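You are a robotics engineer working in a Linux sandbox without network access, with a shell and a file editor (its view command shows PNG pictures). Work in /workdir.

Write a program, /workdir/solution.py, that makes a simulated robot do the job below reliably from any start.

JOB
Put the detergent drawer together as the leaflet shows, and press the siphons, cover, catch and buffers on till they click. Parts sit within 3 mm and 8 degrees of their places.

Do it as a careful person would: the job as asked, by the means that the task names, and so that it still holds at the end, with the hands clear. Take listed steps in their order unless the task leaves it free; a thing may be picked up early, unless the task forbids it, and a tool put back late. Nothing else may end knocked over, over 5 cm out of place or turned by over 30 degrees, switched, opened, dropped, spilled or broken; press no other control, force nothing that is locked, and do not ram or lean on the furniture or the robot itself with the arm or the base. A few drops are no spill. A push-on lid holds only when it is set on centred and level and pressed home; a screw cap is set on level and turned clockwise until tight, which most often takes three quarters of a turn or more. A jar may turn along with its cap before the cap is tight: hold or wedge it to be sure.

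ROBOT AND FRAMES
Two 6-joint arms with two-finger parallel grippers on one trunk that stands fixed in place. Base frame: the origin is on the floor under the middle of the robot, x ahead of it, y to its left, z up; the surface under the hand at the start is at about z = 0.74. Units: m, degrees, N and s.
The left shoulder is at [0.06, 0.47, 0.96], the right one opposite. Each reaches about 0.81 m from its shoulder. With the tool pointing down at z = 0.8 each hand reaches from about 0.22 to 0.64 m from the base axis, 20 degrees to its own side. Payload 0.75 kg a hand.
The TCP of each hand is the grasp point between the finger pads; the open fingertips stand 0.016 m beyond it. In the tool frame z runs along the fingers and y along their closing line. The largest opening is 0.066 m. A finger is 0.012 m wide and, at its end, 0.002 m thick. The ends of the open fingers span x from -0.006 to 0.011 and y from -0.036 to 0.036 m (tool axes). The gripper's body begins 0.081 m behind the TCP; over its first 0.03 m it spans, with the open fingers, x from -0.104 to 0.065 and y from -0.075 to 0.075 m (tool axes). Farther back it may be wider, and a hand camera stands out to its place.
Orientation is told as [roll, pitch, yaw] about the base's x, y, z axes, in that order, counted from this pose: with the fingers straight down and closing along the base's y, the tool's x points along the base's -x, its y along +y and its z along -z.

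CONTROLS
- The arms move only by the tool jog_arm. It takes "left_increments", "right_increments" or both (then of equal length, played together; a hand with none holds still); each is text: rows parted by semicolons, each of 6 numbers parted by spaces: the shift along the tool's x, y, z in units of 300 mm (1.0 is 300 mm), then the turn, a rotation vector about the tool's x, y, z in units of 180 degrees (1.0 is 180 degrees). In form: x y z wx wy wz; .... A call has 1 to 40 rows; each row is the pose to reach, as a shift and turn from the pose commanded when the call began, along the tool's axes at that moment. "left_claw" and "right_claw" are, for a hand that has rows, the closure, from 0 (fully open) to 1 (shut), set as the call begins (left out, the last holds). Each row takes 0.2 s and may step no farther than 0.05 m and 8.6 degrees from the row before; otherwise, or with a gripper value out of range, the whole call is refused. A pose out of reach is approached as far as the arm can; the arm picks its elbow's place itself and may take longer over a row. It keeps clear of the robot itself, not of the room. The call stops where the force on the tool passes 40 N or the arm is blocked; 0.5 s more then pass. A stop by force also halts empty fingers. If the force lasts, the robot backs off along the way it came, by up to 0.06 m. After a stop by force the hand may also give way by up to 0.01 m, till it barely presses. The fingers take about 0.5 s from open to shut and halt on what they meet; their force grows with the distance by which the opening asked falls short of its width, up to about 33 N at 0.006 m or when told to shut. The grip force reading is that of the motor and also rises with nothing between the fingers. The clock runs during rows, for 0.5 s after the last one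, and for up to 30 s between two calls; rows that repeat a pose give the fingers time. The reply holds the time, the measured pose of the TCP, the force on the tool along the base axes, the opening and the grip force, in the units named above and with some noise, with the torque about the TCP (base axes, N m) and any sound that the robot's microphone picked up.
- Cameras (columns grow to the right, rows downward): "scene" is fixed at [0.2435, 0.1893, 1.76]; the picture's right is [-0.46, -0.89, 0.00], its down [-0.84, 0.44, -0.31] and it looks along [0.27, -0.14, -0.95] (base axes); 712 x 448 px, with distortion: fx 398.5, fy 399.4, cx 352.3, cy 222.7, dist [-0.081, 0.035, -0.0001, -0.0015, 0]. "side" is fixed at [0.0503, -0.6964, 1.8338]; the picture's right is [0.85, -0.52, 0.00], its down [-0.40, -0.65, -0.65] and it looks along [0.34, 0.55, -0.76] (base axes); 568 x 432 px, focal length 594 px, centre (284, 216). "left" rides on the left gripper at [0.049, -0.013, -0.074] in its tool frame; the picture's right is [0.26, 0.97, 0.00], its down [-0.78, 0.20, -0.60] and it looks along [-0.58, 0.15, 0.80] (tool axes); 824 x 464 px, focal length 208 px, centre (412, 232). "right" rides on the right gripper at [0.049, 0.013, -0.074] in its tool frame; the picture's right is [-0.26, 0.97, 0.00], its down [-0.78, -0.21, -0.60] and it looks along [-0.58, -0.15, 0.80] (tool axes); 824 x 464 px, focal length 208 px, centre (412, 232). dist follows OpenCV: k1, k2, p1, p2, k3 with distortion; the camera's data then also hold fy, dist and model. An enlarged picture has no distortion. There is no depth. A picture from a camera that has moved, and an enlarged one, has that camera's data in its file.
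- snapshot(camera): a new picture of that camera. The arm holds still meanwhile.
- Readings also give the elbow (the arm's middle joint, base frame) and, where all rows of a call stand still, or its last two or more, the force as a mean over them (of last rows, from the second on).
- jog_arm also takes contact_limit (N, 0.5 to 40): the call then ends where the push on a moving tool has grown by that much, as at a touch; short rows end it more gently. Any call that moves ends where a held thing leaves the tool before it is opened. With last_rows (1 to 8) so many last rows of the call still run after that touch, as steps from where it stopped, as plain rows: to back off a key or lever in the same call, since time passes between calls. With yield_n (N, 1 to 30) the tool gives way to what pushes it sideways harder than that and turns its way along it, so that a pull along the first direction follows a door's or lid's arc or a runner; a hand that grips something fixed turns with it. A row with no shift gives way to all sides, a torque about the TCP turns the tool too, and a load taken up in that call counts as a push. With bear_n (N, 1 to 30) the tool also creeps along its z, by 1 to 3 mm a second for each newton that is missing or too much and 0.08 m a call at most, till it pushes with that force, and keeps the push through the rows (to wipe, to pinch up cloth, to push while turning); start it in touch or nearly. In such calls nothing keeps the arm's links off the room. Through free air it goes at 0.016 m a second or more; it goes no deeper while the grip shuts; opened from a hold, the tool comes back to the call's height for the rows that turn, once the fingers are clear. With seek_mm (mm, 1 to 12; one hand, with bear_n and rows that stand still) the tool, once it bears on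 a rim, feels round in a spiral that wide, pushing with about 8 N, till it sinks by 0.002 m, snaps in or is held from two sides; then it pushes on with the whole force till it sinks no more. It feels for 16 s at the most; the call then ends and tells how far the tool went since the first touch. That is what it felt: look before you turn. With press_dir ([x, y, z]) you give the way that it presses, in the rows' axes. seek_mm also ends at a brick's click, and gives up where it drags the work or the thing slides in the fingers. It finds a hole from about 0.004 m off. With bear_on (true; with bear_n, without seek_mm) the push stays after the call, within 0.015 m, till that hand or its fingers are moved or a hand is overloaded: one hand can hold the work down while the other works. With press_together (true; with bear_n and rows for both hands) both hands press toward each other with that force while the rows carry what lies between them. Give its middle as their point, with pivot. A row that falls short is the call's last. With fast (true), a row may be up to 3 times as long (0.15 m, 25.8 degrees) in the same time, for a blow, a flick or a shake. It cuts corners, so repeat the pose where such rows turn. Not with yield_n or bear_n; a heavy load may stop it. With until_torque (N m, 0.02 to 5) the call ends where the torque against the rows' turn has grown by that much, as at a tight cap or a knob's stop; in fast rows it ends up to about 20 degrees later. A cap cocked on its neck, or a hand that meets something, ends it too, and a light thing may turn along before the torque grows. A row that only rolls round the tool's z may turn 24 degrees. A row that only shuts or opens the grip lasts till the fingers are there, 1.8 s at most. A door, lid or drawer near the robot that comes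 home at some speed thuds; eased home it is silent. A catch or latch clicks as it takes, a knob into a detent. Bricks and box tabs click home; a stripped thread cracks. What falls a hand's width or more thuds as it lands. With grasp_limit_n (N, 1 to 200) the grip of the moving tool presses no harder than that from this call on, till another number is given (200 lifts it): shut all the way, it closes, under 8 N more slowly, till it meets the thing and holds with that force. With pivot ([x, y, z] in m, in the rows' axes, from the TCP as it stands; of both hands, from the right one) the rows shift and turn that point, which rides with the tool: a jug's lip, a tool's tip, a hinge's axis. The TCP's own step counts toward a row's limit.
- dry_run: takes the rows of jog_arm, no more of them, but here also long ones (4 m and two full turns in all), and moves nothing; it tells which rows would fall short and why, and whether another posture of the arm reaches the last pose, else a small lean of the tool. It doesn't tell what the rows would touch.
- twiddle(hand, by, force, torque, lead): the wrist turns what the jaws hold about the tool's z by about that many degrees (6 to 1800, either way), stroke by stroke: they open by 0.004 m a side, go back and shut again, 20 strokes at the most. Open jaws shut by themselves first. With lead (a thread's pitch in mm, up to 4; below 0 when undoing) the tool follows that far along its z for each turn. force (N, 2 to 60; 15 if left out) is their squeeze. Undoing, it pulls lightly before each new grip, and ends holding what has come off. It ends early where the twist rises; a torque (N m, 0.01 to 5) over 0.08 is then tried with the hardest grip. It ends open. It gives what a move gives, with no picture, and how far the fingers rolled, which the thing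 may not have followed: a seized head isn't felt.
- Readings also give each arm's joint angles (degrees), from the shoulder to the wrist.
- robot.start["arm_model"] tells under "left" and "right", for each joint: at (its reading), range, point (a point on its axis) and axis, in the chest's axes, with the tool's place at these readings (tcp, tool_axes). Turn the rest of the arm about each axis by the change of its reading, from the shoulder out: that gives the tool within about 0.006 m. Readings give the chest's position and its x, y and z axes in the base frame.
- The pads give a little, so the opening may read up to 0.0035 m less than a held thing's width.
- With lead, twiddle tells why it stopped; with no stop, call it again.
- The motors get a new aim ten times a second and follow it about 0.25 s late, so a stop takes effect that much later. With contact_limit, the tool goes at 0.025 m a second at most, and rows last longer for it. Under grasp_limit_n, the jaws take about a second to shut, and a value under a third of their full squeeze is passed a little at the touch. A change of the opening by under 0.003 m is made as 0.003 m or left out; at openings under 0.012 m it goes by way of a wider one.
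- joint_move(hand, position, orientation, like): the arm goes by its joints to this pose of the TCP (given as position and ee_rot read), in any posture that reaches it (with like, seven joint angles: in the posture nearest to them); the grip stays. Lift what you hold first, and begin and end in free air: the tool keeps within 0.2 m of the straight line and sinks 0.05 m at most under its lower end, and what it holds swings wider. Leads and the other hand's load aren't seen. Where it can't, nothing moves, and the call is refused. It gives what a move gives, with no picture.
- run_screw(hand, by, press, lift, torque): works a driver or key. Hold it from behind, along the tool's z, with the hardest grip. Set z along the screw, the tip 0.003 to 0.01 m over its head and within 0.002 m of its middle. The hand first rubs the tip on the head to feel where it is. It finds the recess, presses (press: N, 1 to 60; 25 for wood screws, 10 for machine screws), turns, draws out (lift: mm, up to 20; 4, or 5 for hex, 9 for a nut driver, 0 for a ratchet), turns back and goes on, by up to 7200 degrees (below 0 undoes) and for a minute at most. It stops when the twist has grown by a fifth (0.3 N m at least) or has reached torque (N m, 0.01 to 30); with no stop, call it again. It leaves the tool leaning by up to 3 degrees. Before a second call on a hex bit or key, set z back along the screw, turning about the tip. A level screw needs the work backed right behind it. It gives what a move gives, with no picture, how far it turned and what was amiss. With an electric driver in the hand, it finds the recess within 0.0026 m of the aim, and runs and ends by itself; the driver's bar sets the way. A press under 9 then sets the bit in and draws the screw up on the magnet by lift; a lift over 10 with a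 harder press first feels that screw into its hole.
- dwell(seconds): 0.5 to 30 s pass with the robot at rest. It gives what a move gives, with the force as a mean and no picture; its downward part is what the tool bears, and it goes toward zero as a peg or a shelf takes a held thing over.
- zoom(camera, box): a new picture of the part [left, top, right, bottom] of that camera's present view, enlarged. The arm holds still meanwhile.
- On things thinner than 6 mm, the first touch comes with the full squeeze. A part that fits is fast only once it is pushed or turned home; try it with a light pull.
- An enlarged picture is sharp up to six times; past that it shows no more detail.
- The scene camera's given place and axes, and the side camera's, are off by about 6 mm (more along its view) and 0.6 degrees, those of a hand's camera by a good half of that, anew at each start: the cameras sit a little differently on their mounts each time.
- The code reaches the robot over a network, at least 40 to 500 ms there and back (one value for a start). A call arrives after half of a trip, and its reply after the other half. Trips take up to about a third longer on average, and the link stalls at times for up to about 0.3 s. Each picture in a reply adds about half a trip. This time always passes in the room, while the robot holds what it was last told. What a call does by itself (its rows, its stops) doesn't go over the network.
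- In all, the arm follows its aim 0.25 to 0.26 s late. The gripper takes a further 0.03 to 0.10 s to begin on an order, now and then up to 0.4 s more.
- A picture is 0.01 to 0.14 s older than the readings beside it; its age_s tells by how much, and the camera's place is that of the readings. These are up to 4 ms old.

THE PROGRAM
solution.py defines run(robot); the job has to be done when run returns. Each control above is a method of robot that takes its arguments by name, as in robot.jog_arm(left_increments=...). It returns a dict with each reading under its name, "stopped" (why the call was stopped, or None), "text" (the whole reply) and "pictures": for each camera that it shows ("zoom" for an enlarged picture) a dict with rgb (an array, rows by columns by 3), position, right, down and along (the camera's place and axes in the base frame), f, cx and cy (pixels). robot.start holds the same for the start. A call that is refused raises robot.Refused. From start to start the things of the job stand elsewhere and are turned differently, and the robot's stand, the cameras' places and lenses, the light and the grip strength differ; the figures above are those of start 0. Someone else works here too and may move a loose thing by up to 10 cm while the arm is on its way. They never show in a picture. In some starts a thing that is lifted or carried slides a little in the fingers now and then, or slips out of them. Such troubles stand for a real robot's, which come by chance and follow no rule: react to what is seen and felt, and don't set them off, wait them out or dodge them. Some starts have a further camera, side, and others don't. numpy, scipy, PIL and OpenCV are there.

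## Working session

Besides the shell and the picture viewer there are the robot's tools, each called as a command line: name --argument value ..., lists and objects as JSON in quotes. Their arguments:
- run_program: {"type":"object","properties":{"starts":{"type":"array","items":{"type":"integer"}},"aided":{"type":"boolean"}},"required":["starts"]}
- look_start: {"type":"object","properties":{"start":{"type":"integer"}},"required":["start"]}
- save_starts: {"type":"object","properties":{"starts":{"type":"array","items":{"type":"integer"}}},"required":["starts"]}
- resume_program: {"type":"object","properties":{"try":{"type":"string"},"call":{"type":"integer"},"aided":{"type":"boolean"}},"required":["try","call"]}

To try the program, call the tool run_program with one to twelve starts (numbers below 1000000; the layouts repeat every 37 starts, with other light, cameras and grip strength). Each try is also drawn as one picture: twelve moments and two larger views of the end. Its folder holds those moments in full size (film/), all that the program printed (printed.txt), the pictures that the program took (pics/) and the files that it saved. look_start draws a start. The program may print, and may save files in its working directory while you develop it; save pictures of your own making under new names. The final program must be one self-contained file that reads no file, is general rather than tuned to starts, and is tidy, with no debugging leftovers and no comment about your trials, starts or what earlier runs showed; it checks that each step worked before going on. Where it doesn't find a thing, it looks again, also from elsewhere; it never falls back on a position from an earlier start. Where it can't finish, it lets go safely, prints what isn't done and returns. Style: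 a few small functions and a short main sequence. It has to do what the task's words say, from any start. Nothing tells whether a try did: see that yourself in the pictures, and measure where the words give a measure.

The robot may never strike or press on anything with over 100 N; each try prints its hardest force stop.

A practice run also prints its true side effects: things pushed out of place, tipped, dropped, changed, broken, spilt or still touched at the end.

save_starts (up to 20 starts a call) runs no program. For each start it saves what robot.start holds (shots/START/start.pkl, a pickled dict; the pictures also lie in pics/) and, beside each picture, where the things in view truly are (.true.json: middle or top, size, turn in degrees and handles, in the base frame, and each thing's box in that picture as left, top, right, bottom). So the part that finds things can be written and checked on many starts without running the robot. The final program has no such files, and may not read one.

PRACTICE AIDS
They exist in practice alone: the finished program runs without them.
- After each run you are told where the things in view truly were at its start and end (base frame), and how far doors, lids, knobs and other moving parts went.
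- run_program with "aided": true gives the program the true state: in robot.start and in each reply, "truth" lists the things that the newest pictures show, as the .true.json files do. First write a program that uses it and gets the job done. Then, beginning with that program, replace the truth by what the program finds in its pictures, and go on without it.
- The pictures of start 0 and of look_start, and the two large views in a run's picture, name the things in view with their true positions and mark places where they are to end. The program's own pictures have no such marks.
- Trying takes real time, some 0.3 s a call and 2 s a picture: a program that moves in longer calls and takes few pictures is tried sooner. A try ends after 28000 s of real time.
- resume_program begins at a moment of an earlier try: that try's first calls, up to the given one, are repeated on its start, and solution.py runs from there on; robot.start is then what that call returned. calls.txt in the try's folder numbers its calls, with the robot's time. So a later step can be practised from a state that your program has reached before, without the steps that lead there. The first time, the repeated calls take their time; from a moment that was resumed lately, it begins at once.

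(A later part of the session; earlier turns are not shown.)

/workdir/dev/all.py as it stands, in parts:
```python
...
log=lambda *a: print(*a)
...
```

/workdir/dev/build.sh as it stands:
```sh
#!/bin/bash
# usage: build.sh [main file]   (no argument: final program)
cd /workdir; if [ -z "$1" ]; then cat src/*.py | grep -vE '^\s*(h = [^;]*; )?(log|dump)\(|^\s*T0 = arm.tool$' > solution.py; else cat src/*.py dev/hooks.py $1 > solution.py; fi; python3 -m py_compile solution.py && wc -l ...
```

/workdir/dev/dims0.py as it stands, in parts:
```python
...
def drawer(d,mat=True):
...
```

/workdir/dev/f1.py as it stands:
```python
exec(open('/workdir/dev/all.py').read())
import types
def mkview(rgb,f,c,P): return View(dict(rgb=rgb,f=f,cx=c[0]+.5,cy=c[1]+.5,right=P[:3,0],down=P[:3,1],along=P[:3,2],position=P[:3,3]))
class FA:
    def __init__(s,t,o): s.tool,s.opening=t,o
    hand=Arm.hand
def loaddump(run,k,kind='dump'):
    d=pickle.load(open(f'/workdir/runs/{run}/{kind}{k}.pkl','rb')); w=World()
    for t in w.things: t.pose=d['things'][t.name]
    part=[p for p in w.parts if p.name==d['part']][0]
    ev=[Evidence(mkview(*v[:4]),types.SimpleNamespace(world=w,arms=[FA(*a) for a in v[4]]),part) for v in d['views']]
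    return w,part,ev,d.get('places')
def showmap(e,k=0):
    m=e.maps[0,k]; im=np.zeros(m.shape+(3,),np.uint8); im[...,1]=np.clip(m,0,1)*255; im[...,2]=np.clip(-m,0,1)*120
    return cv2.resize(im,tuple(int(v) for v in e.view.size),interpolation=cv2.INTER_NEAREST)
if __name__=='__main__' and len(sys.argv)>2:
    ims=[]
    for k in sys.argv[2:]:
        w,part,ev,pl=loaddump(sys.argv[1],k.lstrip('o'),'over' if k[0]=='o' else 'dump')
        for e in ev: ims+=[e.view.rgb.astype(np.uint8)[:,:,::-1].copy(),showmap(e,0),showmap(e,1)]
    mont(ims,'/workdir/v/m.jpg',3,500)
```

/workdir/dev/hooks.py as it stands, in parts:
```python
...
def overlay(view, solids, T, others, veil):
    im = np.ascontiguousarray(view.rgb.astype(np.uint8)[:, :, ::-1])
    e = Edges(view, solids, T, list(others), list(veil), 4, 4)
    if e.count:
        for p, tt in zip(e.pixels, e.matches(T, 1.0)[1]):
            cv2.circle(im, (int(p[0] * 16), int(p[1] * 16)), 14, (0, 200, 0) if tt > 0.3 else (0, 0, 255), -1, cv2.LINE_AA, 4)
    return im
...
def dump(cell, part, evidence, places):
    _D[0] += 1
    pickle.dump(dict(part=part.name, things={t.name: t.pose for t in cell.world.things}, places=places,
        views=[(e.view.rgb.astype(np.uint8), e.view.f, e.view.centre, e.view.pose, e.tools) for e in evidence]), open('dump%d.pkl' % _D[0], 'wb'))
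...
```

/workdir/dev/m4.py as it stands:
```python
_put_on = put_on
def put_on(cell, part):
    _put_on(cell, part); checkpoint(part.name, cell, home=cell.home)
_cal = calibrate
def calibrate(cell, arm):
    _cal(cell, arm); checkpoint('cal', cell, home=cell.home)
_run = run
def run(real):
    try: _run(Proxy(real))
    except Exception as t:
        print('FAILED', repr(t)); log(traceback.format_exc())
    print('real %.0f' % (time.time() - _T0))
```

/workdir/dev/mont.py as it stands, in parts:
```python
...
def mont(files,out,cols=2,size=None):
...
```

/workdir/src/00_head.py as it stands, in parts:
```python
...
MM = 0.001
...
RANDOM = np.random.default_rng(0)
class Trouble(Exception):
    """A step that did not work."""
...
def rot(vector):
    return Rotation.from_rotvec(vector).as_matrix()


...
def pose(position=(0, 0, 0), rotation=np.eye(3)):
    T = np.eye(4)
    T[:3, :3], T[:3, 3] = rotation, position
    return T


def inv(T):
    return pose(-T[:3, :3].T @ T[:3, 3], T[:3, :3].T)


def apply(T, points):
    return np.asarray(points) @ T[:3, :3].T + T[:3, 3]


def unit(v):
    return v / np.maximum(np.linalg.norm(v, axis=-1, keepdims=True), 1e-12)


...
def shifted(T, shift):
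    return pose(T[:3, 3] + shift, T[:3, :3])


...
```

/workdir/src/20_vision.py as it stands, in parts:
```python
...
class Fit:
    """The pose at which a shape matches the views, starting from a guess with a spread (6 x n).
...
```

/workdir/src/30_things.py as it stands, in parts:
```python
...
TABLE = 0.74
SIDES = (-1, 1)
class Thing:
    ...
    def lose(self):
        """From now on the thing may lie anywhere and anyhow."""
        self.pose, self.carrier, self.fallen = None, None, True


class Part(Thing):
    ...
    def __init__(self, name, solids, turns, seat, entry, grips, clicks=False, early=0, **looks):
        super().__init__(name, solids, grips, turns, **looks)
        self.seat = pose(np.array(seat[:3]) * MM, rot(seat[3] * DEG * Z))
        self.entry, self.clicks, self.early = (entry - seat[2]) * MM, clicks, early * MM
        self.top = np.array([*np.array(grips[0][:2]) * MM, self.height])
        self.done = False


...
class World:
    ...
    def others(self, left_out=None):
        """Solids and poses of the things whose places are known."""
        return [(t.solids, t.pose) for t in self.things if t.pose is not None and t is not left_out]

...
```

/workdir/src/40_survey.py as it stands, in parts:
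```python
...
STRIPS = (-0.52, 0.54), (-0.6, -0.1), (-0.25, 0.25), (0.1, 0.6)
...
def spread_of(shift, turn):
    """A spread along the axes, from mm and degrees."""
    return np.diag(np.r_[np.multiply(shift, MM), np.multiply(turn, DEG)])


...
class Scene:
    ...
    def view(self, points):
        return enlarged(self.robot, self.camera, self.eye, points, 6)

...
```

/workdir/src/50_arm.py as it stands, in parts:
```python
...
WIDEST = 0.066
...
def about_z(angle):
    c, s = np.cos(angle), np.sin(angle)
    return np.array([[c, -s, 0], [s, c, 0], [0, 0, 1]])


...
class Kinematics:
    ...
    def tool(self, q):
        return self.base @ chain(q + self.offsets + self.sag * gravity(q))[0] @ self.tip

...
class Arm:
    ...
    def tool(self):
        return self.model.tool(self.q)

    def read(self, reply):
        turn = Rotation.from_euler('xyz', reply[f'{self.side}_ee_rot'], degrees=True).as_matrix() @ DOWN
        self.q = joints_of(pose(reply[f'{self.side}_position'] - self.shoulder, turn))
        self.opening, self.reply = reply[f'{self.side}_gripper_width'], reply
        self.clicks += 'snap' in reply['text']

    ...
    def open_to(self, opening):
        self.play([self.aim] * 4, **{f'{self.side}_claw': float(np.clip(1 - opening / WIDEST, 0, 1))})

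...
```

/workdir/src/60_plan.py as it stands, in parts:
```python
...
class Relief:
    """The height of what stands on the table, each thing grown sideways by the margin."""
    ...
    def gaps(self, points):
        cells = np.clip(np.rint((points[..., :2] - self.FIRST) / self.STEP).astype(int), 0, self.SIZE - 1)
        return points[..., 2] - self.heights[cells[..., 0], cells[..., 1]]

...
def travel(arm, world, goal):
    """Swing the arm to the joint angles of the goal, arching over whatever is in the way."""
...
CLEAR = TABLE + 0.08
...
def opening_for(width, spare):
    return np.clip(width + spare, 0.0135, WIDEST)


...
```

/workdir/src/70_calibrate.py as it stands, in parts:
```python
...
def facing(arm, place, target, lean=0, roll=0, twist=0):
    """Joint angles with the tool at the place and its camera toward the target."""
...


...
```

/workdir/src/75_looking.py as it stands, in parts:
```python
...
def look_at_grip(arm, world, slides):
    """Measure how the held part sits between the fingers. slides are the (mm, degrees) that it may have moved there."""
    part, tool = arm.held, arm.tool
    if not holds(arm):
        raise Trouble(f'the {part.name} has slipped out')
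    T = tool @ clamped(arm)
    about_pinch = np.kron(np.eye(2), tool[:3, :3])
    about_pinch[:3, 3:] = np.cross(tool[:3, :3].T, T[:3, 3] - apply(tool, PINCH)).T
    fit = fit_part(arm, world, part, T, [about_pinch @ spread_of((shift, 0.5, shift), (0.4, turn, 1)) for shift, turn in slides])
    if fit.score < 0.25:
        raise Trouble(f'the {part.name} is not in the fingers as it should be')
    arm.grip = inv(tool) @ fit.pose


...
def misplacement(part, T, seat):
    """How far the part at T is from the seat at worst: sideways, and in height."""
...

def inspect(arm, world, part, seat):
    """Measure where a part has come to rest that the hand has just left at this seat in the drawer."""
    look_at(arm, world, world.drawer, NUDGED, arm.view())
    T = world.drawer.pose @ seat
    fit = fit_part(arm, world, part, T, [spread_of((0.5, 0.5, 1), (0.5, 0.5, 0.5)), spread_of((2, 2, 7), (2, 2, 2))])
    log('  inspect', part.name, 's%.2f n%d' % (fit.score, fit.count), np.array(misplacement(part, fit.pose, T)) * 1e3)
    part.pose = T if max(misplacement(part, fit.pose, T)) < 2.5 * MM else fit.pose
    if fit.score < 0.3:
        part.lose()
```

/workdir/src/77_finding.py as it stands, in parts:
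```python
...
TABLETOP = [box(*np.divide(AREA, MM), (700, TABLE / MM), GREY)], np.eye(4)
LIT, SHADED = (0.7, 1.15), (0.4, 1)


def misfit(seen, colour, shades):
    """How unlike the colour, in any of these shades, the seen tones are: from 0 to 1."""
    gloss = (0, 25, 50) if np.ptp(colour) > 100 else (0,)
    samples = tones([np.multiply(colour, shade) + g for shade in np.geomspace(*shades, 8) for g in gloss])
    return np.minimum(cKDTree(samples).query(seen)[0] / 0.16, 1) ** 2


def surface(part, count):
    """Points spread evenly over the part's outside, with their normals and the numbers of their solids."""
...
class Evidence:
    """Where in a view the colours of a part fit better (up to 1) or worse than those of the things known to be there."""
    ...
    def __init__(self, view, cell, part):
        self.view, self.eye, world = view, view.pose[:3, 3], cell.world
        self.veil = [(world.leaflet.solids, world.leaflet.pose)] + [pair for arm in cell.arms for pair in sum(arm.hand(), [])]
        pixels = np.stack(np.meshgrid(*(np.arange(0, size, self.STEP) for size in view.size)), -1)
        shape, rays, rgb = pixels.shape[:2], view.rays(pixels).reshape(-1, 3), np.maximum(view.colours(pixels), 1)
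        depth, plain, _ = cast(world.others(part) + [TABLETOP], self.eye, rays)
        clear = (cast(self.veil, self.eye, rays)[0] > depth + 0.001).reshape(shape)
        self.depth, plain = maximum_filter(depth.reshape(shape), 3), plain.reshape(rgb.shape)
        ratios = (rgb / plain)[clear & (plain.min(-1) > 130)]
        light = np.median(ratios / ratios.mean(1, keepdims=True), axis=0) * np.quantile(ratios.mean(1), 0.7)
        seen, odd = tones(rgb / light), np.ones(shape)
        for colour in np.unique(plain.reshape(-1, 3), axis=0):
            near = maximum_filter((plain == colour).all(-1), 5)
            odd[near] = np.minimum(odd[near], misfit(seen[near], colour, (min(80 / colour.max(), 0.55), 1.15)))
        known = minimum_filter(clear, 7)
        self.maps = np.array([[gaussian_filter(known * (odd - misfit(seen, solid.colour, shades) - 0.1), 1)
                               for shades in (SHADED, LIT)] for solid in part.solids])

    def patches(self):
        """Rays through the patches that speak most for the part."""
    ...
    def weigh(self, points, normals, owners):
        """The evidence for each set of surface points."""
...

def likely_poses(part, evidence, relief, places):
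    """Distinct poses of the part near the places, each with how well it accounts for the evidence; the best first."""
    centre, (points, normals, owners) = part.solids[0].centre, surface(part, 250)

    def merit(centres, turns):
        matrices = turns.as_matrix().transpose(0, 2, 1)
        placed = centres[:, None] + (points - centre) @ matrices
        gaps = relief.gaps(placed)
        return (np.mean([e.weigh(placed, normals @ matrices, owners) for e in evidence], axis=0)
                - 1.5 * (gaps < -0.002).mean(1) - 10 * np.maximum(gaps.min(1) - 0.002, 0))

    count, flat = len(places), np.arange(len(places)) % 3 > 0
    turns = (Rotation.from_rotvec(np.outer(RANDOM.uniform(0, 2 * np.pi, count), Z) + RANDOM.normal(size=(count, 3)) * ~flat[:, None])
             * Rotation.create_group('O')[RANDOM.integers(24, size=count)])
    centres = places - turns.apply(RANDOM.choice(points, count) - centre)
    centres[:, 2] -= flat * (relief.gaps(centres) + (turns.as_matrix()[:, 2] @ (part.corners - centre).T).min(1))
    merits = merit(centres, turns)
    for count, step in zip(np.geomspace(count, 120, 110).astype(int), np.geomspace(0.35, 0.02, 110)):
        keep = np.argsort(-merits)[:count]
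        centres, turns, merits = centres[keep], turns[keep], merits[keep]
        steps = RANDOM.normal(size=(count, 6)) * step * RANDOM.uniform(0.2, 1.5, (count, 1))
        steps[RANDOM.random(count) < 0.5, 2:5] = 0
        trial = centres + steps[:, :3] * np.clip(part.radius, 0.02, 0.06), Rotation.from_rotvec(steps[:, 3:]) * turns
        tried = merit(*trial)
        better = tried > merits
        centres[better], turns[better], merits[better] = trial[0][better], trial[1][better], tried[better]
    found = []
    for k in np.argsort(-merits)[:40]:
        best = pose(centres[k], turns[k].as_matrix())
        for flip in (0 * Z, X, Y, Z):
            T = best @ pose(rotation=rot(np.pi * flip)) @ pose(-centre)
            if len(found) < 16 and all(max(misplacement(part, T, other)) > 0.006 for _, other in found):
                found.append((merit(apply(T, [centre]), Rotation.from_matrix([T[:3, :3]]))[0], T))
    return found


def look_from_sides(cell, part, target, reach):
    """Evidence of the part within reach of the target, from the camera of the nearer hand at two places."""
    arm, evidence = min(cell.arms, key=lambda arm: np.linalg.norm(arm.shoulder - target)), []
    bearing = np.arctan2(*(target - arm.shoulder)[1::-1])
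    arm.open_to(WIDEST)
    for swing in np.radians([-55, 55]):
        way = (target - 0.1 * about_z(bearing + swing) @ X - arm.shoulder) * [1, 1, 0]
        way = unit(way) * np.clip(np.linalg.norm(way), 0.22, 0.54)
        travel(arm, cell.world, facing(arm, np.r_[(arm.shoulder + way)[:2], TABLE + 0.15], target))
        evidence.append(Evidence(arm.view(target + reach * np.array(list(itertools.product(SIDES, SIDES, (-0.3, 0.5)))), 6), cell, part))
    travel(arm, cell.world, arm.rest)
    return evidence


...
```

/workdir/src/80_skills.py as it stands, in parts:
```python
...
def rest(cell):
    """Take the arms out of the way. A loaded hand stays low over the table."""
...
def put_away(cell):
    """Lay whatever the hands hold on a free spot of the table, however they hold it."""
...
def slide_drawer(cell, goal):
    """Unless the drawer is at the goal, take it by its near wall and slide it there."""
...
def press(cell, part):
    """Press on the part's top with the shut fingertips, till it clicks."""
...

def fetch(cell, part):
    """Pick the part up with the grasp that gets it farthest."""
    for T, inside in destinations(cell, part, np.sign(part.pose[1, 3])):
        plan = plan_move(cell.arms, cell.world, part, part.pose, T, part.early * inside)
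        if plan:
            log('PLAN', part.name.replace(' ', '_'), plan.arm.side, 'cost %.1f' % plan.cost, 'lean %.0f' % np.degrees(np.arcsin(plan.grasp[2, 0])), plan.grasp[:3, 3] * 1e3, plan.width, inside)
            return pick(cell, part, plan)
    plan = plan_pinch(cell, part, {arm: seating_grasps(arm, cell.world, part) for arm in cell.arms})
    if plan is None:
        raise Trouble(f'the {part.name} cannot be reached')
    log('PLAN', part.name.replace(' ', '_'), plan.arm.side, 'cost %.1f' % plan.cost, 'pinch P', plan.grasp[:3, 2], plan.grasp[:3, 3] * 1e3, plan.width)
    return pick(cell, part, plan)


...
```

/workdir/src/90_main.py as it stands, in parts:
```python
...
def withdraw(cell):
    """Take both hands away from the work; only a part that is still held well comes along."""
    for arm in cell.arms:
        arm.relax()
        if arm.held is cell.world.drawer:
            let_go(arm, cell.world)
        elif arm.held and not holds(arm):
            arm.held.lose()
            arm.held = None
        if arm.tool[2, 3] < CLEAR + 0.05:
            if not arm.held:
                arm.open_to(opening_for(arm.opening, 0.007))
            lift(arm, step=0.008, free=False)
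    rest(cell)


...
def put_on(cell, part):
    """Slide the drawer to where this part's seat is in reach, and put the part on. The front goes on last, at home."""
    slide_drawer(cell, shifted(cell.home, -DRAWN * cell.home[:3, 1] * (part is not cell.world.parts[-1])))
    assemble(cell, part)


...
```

View /workdir/v/m2.jpg

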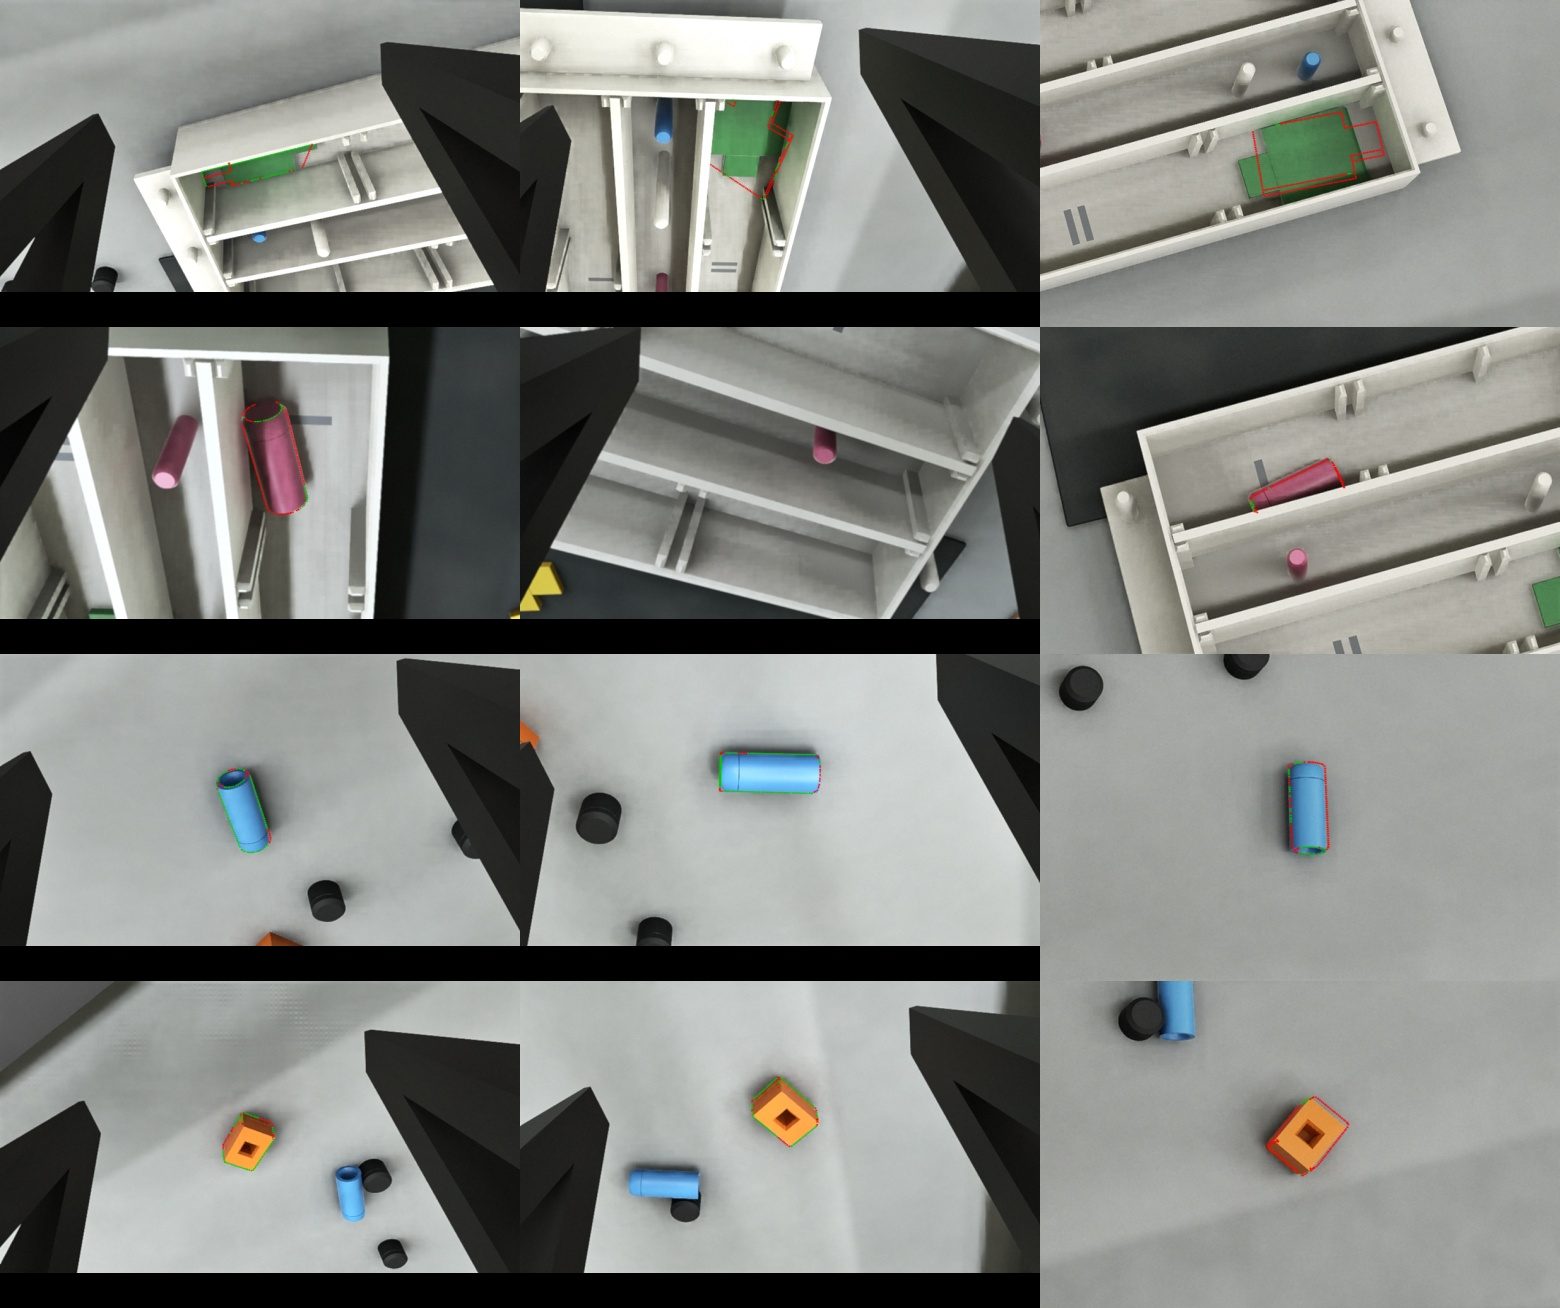

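```bash
cd /workdir; cat > dev/f3.py <<'E'
exec(open('/workdir/dev/f1.py').read().split("if __name__")[0])
w,part,ev,pl=loaddump('035_start40',1)
D=w.drawer.pose; relief=Relief(w.others(part),0)
points,normals,owners=surface(part,250)
R=np.c_[Y,-Z,-X]
for x in (90,94,98,102):
  for y in (-45,-44):
    T=D@pose((x*MM,y*MM,6*MM),R); P=apply(T,points)[None]; g=relief.gaps(P)
    print(x,y,[e.weigh(P,(normals@T[:3,:3].T)[None],owners).round(2) for e in ev],(g<-0.002).mean(),g.min())
f=Fit([ev[2].view],part.solids,T,spread_of([3]*3,[2]*3),w.others(part)); print(f.score,(inv(D)@f.pose)[:3,3]*1e3)
mont([showmap(e,k) for k in (0,1) for e in ev],'/workdir/v/m.jpg',3,400)
E
python3 dev/f3.py
```

```text
90 -45 [array([-0.18]), array([0.06]), array([-0.18])] 0.07377049180327869 -0.046057196060744876
90 -44 [array([-0.19]), array([0.03]), array([-0.23])] 0.06967213114754098 -0.0460571064836629
94 -45 [array([-0.13]), array([0.06]), array([-0.17])] 0.0860655737704918 -0.046051970240778894
94 -44 [array([-0.16]), array([0.07]), array([-0.17])] 0.07377049180327869 -0.0460591222598441
98 -45 [array([-0.13]), array([0.14]), array([-0.06])] 0.09016393442622951 -0.046058501090325055
98 -44 [array([-0.12]), array([0.15]), array([-0.07])] 0.07377049180327869 -0.04605841151324297
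102 -45 [array([-0.14]), array([0.13]), array([-0.16])] 0.0942622950819672 -0.04605664221260175
102 -44 [array([-0.17]), array([0.15]), array([-0.13])] 0.06967213114754098 -0.046056552635519776
0.6029313081018878 [ 98.72 -42.9    3.87]
```

View /workdir/v/m.jpg

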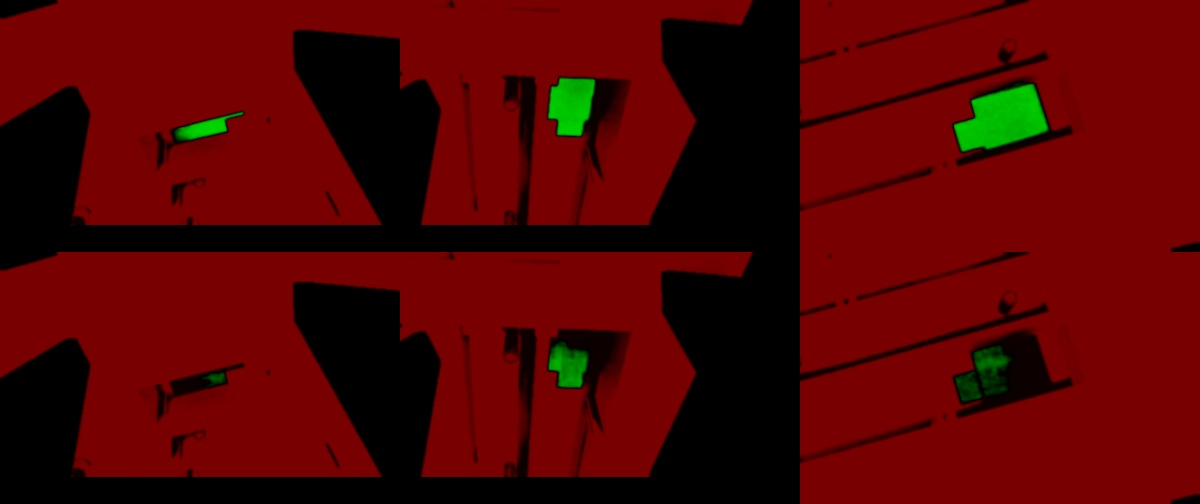

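```bash
cd /workdir; python3 - <<'E'
def sub(f,a,b,n=1):
    s=open(f).read(); assert s.count(a)>=1,(f,a); open(f,'w').write(s.replace(a,b,n))
f='src/77_finding.py'
sub(f,"LIT, SHADED = (0.7, 1.15), (0.4, 1)\n","")
sub(f,'''def misfit(seen, colour, shades):
    """How unlike the colour, in any of these shades, the seen tones are: from 0 to 1."""''','''def misfit(seen, colour, darkest):
    """How unlike the colour, in any shade down to the darkest, the seen tones are: from 0 to 1."""''')
sub(f,"np.geomspace(*shades, 8)","np.geomspace(darkest, 1.15, 10)")
sub(f,"(min(80 / colour.max(), 0.55), 1.15))","min(80 / colour.max(), 0.55))")
sub(f,'''misfit(seen, solid.colour, shades) - 0.1), 1)
                               for shades in (SHADED, LIT)] for solid in part.solids])''','''misfit(seen, solid.colour, darkest) - 0.05), 1)
                               for darkest in (0.35, 0.7 if solid.colour.min() > 200 else 0.35)] for solid in part.solids])''')
sub(f,"- 1.5 * (gaps < -0.002).mean(1)","- (gaps < -0.002).mean(1)")
E
cat > dev/f2.py <<'E'
exec(open('/workdir/dev/f1.py').read().split("if __name__")[0])
ims=[]
for k in sys.argv[2:]:
    t=time.time(); w,part,ev,pl=loaddump(sys.argv[1],k)
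    L=likely_poses(part,ev,Relief(w.others(part),0),pl); t1=time.time()-t
    R=[]
    for m,T in L:
        J=Fit([e.view for e in ev], part.solids, T, spread_of([1.5] * 3, [3] * 3), w.others(part), ev[0].veil + ev[1].veil, spacing=4)
        F=[Fit([e.view], part.solids, J.pose, spread_of([1] * 3, [1.5] * 3), w.others(part), e.veil, spacing=4) for e in ev]
        n=sum(f.count for f in F); tot=sum(f.count/max(f.score,1e-9) for f in F)
        R.append((n-0.4*tot,m,n/max(tot,1),n,J,F))
    R.sort(key=lambda p:-p[0])
    print(k,part.name,'%.0fs %.0fs'%(t1,time.time()-t),len(R),' | '.join('v%.0f m%.2f s%.2f n%d z%s'%(*r[:4],r[4].pose[:3,2].round(1)) for r in R[:4]))
    ims+=[overlay(e.view,part.solids,f.pose,w.others(part),e.veil) for e,f in zip(ev,R[0][5])]
mont(ims,'/workdir/v/m.jpg',3,520)
E
python3 dev/f2.py 035_start40 1 3 4 5 6 11 12 23 7 13 24
```

```text
1 green gate 11s 16s 16 v45 m0.58 s0.60 n134 z[-0.  1. -0.] | v33 m0.56 s0.54 n126 z[-0.   1.  -0.1] | v32 m0.56 s0.54 n123 z[-0.  1. -0.] | v30 m0.58 s0.55 n113 z[-0.   1.  -0.3]
3 yellow baffle 11s 13s 7 v219 m1.25 s0.84 n419 z[-0.4  0.9  0. ] | v219 m1.22 s0.84 n418 z[-0.4  0.9  0. ] | v217 m1.21 s0.84 n415 z[-0.4  0.9  0. ] | v86 m0.80 s0.58 n282 z[ 0.4 -0.9 -0. ]
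4 pink siphon 10s 11s 4 v7 m0.31 s0.46 n57 z[-0.2  1.  -0. ] | v7 m0.29 s0.43 n82 z[ 0.2 -1.   0. ] | v-33 m0.18 s0.25 n55 z[ 0.2 -1.  -0.1] | v-47 m0.21 s0.19 n43 z[-0.2  1.  -0.1]
5 blue siphon 9s 9s 2 v34 m0.64 s0.57 n113 z[ 1.  -0.3 -0. ] | v25 m0.70 s0.58 n79 z[-1.   0.3  0. ]
6 cover 10s 15s 16 v59 m0.21 s0.63 n162 z[ 0.9 -0.1  0.4] | v59 m0.21 s0.63 n162 z[ 0.9 -0.1  0.4] | v59 m0.19 s0.63 n162 z[ 0.9 -0.1  0.5] | v32 m0.05 s0.56 n115 z[-0.9  0.1 -0.4]
11 near buffer 10s 11s 6 v15 m0.52 s0.48 n95 z[ 0.  -0.3  0.9] | v13 m0.33 s0.46 n106 z[-0.   0.3 -0.9] | v8 m0.51 s0.44 n82 z[0. 1. 0.] | v-8 m0.51 s0.36 n67 z[-1.   0.1  0.1]
12 catch 8s 12s 16 v113 m0.12 s0.69 n269 z[-0. -0. -1.] | v57 m0.48 s0.59 n172 z[0.1 0.  1. ] | v17 m0.47 s0.47 n114 z[-0.8 -0.5  0.2] | v-2 m0.15 s0.39 n161 z[-0.4 -0.1 -0.9]
23 front 10s 16s 16 v104 m0.10 s0.63 n284 z[-0.4 -0.5  0.8] | v68 m0.06 s0.51 n311 z[ 0.4  0.5 -0.8] | v39 m0.05 s0.49 n207 z[-0.5 -0.4  0.7] | v35 m0.11 s0.46 n260 z[ 0.6  0.3 -0.8]
7 near buffer 9s 10s 6 v-15 m0.67 s0.33 n72 z[0.2 0.8 0.6] | v-34 m0.66 s0.22 n40 z[-0.9  0.3  0.1] | v-41 m0.51 s0.22 n48 z[ 1.  -0.3 -0.1] | v-44 m0.65 s0.17 n33 z[-0.2 -0.6  0.8]
13 front 9s 14s 16 v-49 m-0.06 s0.00 n0 z[ 0.1  1.  -0. ] | v-66 m-0.06 s0.00 n0 z[-0.1 -1.   0. ] | v-84 m0.00 s0.10 n27 z[1.  0.2 0.2] | v-98 m-0.06 s0.02 n4 z[ 0.9 -0.4  0. ]
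24 front 7s 11s 16 v2 m-0.02 s0.56 n6 z[-0.8  0.3  0.6] | v1 m-0.00 s0.52 n6 z[ 0.8 -0.3 -0.6] | v1 m-0.01 s0.49 n6 z[ 0.7 -0.3 -0.6] | v-1 m0.02 s0.33 n7 z[-0.8  0.3  0.6]
```

```bash
cd /workdir; python3 - <<'E'
f='src/77_finding.py'
s=open(f).read()
a=s.index("def likely_poses"); b=s.index("def look_from_sides")
s=s[:a]+'''def likely_poses(part, evidence, relief, places):
    """Poses of the part near the places, flat on each of its sides and leaning, with how well they fit the evidence."""
    centre, (points, normals, owners) = (part.corners.min(0) + part.corners.max(0)) / 2, surface(part, 250)

    def merit(centres, turns):
        matrices = turns.as_matrix().transpose(0, 2, 1)
        placed = centres[:, None] + (points - centre) @ matrices
        gaps = relief.gaps(placed)
        return (np.mean([e.weigh(placed, normals @ matrices, owners) for e in evidence], axis=0)
                - (gaps < -0.002).mean(1) - 10 * np.maximum(gaps.min(1) - 0.002, 0))

    def climb(centres, turns, leaning):
        merits = merit(centres, turns)
        for count, step in zip(np.geomspace(len(merits), 20, 40 + 70 * leaning).astype(int), np.geomspace(0.35, 0.02, 40 + 70 * leaning)):
            keep = np.argsort(-merits)[:count]
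            centres, turns, merits = centres[keep], turns[keep], merits[keep]
            steps = RANDOM.normal(size=(count, 6)) * step * RANDOM.uniform(0.2, 1.5, (count, 1)) * [1, 1, 0.3, leaning, leaning, 1]
            trial = centres + steps[:, :3] * np.clip(part.radius, 0.02, 0.06), Rotation.from_rotvec(steps[:, 3:]) * turns
            tried = merit(*trial)
            better = tried > merits
            centres[better], turns[better], merits[better] = trial[0][better], trial[1][better], tried[better]
        return [pose(centres[k], turns[k].as_matrix()) for k in np.argsort(-merits)]

    found = []
    for side in (0 * X, np.pi * X, np.pi / 2 * X, -np.pi / 2 * X, np.pi / 2 * Y, -np.pi / 2 * Y, None):
        leaning, count = side is None, 1200 if side is None else 400
        turns = Rotation.random(count, RANDOM) if leaning else (
            Rotation.from_rotvec(np.outer(RANDOM.uniform(0, 2 * np.pi, count), Z)) * Rotation.from_rotvec(side))
        centres = RANDOM.choice(places, count) - turns.apply(RANDOM.choice(points, count) - centre)
        if not leaning:
            centres[:, 2] -= relief.gaps(centres) + ((part.corners - centre) @ rot(side)[2]).min()
        bests = climb(centres, turns, leaning)[:8 if leaning else 1]
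        for best, flip in itertools.product(bests, (0 * X, X, Y, Z)):
            T = best @ pose(rotation=rot(np.pi * flip)) @ pose(-centre)
            if all(max(misplacement(part, T, other)) > 0.006 for _, other in found):
                found.append((merit(best[None, :3, 3], Rotation.from_matrix([T[:3, :3]]))[0], T))
    return sorted(found, key=lambda pair: -pair[0])[:16]


'''+s[b:]
open(f,'w').write(s)
E
python3 dev/f2.py 035_start40 1 3 4 5 6 11 12 23 7 13 24
```

```text
1 green gate 8s 12s 16 v33 m0.56 s0.55 n122 z[-0.  1. -0.] | v30 m0.58 s0.55 n112 z[-0.1  1.  -0.3] | v19 m0.55 s0.50 n94 z[-0.   1.  -0.1] | v-11 m0.37 s0.36 n97 z[ 0.1 -1.   0.2]
3 yellow baffle 8s 10s 8 v218 m1.21 s0.84 n416 z[-0.4  0.9  0. ] | v11 m0.87 s0.42 n209 z[ 0.4 -0.9 -0. ] | v-85 m0.56 s0.15 n50 z[-0.3  0.9 -0.1] | v-94 m0.40 s0.19 n87 z[ 0.3 -0.9  0.1]
4 pink siphon 9s 9s 4 v7 m0.28 s0.45 n58 z[-0.2  1.  -0. ] | v-1 m0.26 s0.40 n78 z[ 0.2 -1.   0. ] | v-42 m0.07 s0.14 n22 z[ 0.1 -0.   1. ] | v-107 m-0.06 s0.08 n26 z[ 0.  0. -1.]
5 blue siphon 8s 9s 4 v33 m0.62 s0.57 n112 z[ 1.  -0.3 -0. ] | v26 m0.64 s0.59 n79 z[-1.   0.3  0. ] | v-34 m0.22 s0.12 n15 z[0.  0.1 1. ] | v-85 m0.12 s0.07 n18 z[-0.  -0.1 -1. ]
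6 cover 8s 11s 16 v59 m0.21 s0.62 n165 z[ 0.9 -0.1  0.5] | v59 m0.20 s0.62 n164 z[ 0.9 -0.1  0.5] | v59 m0.21 s0.62 n163 z[ 0.9 -0.1  0.5] | v49 m0.20 s0.60 n146 z[ 0.9 -0.1  0.4]
11 near buffer 7s 8s 6 v48 m0.52 s0.64 n128 z[-0. -0.  1.] | v47 m0.31 s0.60 n139 z[ 0. -0. -1.] | v2 m0.49 s0.41 n80 z[-0.  1.  0.] | v-3 m0.39 s0.39 n83 z[ 0.9 -0.4  0.1]
12 catch 6s 8s 13 v114 m0.40 s0.69 n273 z[-0. -0. -1.] | v59 m0.43 s0.60 n176 z[0.  0.2 1. ] | v51 m0.44 s0.62 n145 z[-0.  0.  1.] | v22 m0.39 s0.48 n134 z[-0.8 -0.5  0.1]
23 front 10s 16s 16 v107 m0.08 s0.61 n313 z[-0.1 -0.2 -1. ] | v91 m0.04 s0.62 n254 z[-0.4 -0.5  0.8] | v91 m0.09 s0.62 n254 z[-0.4 -0.5  0.8] | v88 m0.07 s0.61 n252 z[-0.5 -0.4  0.8]
7 near buffer 10s 12s 8 v-21 m0.66 s0.29 n58 z[0.2 0.8 0.6] | v-23 m0.66 s0.27 n50 z[-1.   0.3 -0. ] | v-38 m0.66 s0.20 n37 z[-0.6 -0.6  0.5] | v-39 m0.50 s0.23 n50 z[ 1.  -0.3 -0. ]
13 front 10s 16s 16 v-18 m0.00 s0.04 n1 z[ 0.9 -0.4  0.1] | v-26 m0.00 s0.04 n2 z[-0.9  0.4 -0.1] | v-31 m0.00 s0.02 n1 z[-0.2 -0.2 -1. ] | v-31 m0.00 s0.01 n0 z[ 0.8 -0.5  0.2]
24 front 10s 16s 16 v-33 m0.00 s0.07 n6 z[-0.1  0.4  0.9] | v-39 m0.00 s0.03 n3 z[-0.2  0.   1. ] | v-51 m0.00 s0.02 n2 z[ 0.  -0.4 -0.9] | v-60 m0.00 s0.02 n3 z[ 0.2 -0.  -1. ]
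```

```bash
cd /workdir; python3 - <<'E'
def sub(f,a,b,n=1):
    s=open(f).read(); assert s.count(a)>=1,(f,a); open(f,'w').write(s.replace(a,b,n))
f='src/77_finding.py'
s=open(f).read()
a=s.index("def look_from_sides")
s=s[:a]+'''def look_from_sides(cell, part, target, reach, headings=(0, 50, 95)):
    """Evidence of the part within reach of the target, from the camera of the nearer hand at several places."""
    arm, evidence = min(cell.arms, key=lambda arm: np.linalg.norm(arm.shoulder - target)), []
    arm.open_to(WIDEST)
    for heading in np.radians(headings):
        way = (target - 0.06 * about_z(-arm.outward * heading) @ X - arm.shoulder) * [1, 1, 0]
        way = unit(way) * np.clip(np.linalg.norm(way), 0.22, 0.54)
        travel(arm, cell.world, facing(arm, np.r_[(arm.shoulder + way)[:2], TABLE + 0.15], target))
        corners = target + reach * np.array(list(itertools.product(SIDES, SIDES, (-0.3, 0.5))))
        evidence.append(Evidence(arm.view(corners, 5), cell, part))
    travel(arm, cell.world, arm.rest)
    return evidence


def judge(world, part, evidence, T):
    """Fit the part's edges near T; give that pose, and the numbers of edge points found and sought, view by view."""
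    others, veil = world.others(part), [pair for e in evidence for pair in e.veil]
    T = Fit([e.view for e in evidence], part.solids, T, spread_of([1.5] * 3, [3] * 3), others, veil, spacing=4).pose
    fits = [Fit([e.view], part.solids, T, spread_of([1] * 3, [1.5] * 3), others, e.veil, spacing=4) for e in evidence]
    return T, sum(fit.count for fit in fits), sum(fit.count / (fit.score + 1e-9) for fit in fits)


def best_pose(world, part, evidence, places):
    """The pose near the places that accounts best for the colours and the edges seen, or None if none does."""
    seat = world.drawer.pose @ part.seat
    trials = [pair for pair in likely_poses(part, evidence, Relief(world.others(part), 0), places) if pair[0] > 0.03]
    trials += [(trials[0][0] if trials else 0, seat)] * (np.linalg.norm(places - seat[:3, 3], axis=1).min() < 0.02)
    judged = [(merit + (found - 0.4 * sought) / 100, T) for merit, guess in trials
              for T, found, sought in [judge(world, part, evidence, guess)] if found > max(0.4 * sought, 30)]
    log('  poses', len(trials), [(round(float(m), 2), T[2, 2].round(1).item()) for m, T in sorted(judged, key=lambda p: -p[0])[:5]])
    return max(judged, key=lambda pair: pair[0], default=(0, None))[1]


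def suspects(cell, part):
    """Sets of points where the part may be: under patches of its colour that the scene camera or a hand sees, or at its seat."""
    def under(overview):
        for patch in overview.patches():
            rays = RANDOM.choice(patch, 1500)
            yield overview.eye + rays * (TABLE + RANDOM.uniform(0, 0.07, (len(rays), 1)) - overview.eye[2]) / rays[:, 2:]

    yield from under(Evidence(cell.scene.view([(x, y, TABLE) for x in (0.28, 0.82) for y in STRIPS[0]]), cell, part))
    yield apply(cell.world.drawer.pose @ part.seat, surface(part, 1500)[0]) + RANDOM.normal(size=3) * MM
    for y in (0, -0.3, 0.3):
        for overview in look_from_sides(cell, part, np.array([0.48, y, TABLE]), 0.25, (0, 95)):
            yield from under(overview)


def find(cell, part):
    """Find the part, however it lies, by looking closely at each place where it may be."""
    reach = 0.035 + 1.5 * part.radius
    rest(cell)
    for places in suspects(cell, part):
        target = np.r_[places.mean(0)[:2], TABLE + 0.02]
        evidence = look_from_sides(cell, part, target, reach)
        evidence.append(Evidence(cell.scene.view(target + reach * np.array(list(itertools.product(SIDES, SIDES, [0])))), cell, part))
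        dump(cell, part, evidence, places)
        part.pose = best_pose(cell.world, part, evidence, places)
        if part.pose is not None:
            return
    raise Trouble(f'the {part.name} is not to be seen')
'''
s=s.replace(" + RANDOM.normal(size=3) * MM","")
open(f,'w').write(s)
sub('src/75_looking.py','''    if fit.score < 0.3:
        part.lose()
''','''    if fit.score < 0.25:
        part.lose()
        raise Trouble(f'the {part.name} is not seen where it was left')
''')
E
cat > dev/f2.py <<'E'
exec(open('/workdir/dev/f1.py').read().split("if __name__")[0])
ims=[]
for k in sys.argv[2:]:
    t=time.time(); w,part,ev,pl=loaddump(sys.argv[1],k); print(k,part.name,end=' ')
    T=best_pose(w,part,ev,pl)
    if T is not None: print('    ',T[:3,3]*1e3,T[:3,2],'%.0fs'%(time.time()-t))
    ims+=[overlay(e.view,part.solids,T,w.others(part),e.veil) if T is not None else e.view.rgb.astype(np.uint8)[:,:,::-1] for e in ev]
mont(ims,'/workdir/v/m.jpg',len(ev),1560//len(ev))
E
python3 dev/f2.py 035_start40 1 4 5 11 23 7 9 10 15 17
```

```text
1 green gate Traceback (most recent call last):
  File "/workdir/dev/f2.py", line 5, in <module>
    T=best_pose(w,part,ev,pl)
  File "/workdir/src/77_finding.py", line 131, in best_pose
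    trials += [(trials[0][0] if trials else 0, seat)] * (np.linalg.norm(places - seat[:3, 3], axis=1).min() < 0.02)
              ~~~~~~~~~~~~~~~~~~~~~~~~~~~~~~~~~~~~~~~~^~~~~~~~~~~~~~~~~~~~~~~~~~~~~~~~~~~~~~~~~~~~~~~~~~~~~~~~~~~~~
TypeError: can't multiply sequence by non-int of type 'numpy.bool'
```

```bash
cd /workdir; python3 - <<'E'
def sub(f,a,b,n=1):
    s=open(f).read(); assert s.count(a)>=1,(f,a); open(f,'w').write(s.replace(a,b,n))
sub('src/77_finding.py','''    trials += [(trials[0][0] if trials else 0, seat)] * (np.linalg.norm(places - seat[:3, 3], axis=1).min() < 0.02)
''','''    if np.linalg.norm(places - seat[:3, 3], axis=1).min() < 0.02:
        trials.append((trials[0][0] if trials else 0, seat))
''')
E
python3 dev/f2.py 035_start40 1 4 5 11 23 7 9 10 15 17
```

```text
1 green gate   poses 16 [(0.89, -0.0), (0.89, -0.3), (0.74, -0.1)]
     [362.64 -70.63 747.71] [-0.03  1.   -0.03] 18s
4 pink siphon   poses 7 [(0.39, -0.0), (0.38, 0.1), (0.36, 0.0), (0.34, 0.1)]
     [437.98  63.62 750.82] [-0.22  0.97 -0.02] 15s
5 blue siphon   poses 4 [(0.97, -0.0), (0.93, 0.0)]
     [ 357.57 -266.45  748.83] [ 0.95 -0.31 -0.03] 14s
11 near buffer   poses 6 [(0.99, 1.0), (0.84, -1.0), (0.51, 0.0)]
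     [ 369.78 -252.68  741.97] [-0.02 -0.01  1.  ] 13s
23 front   poses 12 [(0.76, -1.0), (0.58, -0.8), (0.21, 1.0)]
     [407.73 460.66 801.74] [ 0.01  0.   -1.  ] 15s
7 near buffer   poses 8 []
9 near buffer   poses 0 []
10 near buffer   poses 0 []
15 front   poses 0 []
17 front   poses 0 []
```

```bash
cd /workdir; python3 - <<'E'
def sub(f,a,b,n=1):
    s=open(f).read(); assert s.count(a)>=1,(f,a); open(f,'w').write(s.replace(a,b,n))
sub('src/30_things.py',"        self.done = False\n","        self.done, self.tries = False, 0\n")
sub('src/90_main.py','''        if arm.tool[2, 3] < CLEAR + 0.05:
            if not arm.held:
                arm.open_to(opening_for(arm.opening, 0.007))
''','''        if not arm.held:
            arm.open_to(opening_for(arm.opening, 0.007))
        if arm.tool[2, 3] < CLEAR + 0.05:
''')
sub('src/90_main.py','''    slide_drawer(cell, shifted(cell.home''','''    part.tries += 1
    if part.tries % 4 == 0 and not part.done:
        put_away(cell)
        part.lose()
    slide_drawer(cell, shifted(cell.home''')
sub('src/90_main.py','''"""Slide the drawer to where this part's seat is in reach, and put the part on. The front goes on last, at home."""''','''"""Slide the drawer to where the part's seat is in reach (home for the front), and put the part on.

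    When that keeps failing, the part is laid down and sought afresh.
    """''')
sub('src/90_main.py','tries=7','tries=10')
sub('src/80_skills.py','''                fetch(cell, part)
            elif part.clicks:
                press(cell, part)
''','''                fetch(cell, part)
                continue
            part.carrier = world.drawer
            if part.clicks:
                press(cell, part)
''')
E
rm -rf runs/03[0-2]_*/pics runs/03[0-2]_*/f[0-9]*.jpg; dev/build.sh dev/m4.py; cat dev/sum.sh dev/ev.sh
```

```text
2049 solution.py
#!/bin/bash
# sum.sh RUNS...: one line per part
for r in "$@"; do echo -n "== $r"; /workdir/dev/ev.sh $r "PLAN|tap|final|TROUBLE|STOPPED|TEXT|Error|push| inspect [a-z ]* s0" 130 | awk '/PLAN/{printf " | %s %s%s:", substr($3,1,1) substr($3,index($3,"_")+1,3),substr($4,1,1),$8; next} /tap/{printf "t"; next} / inspect /{for(i=3;i<=NF;i++)if($i~/^s0/)printf " I%s%s,%s",substr($i,3),$(NF-1),$NF; next} /final/{printf " %s/%s",$(NF-1),$NF; next} /push/{if($4==1)printf " @%s",$3; next} /heard: snap/{next} {sub(/\[. File.*/,""); printf " <<%s>>",$0}'; echo; done
#!/bin/bash
# ev.sh RUN [pattern]: the events of a run
grep -E "${2:-PLAN|tap|ends|final|TROUBLE|STOPPED|TEXT|opening|pressed|Error}" /workdir/runs/$1/log.txt | sed -E 's/([ [-][0-9]+\.[0-9])[0-9]+/\1/g; s/  */ /g; s/\[ /[/g' | cut -c1-${3:-150}
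```

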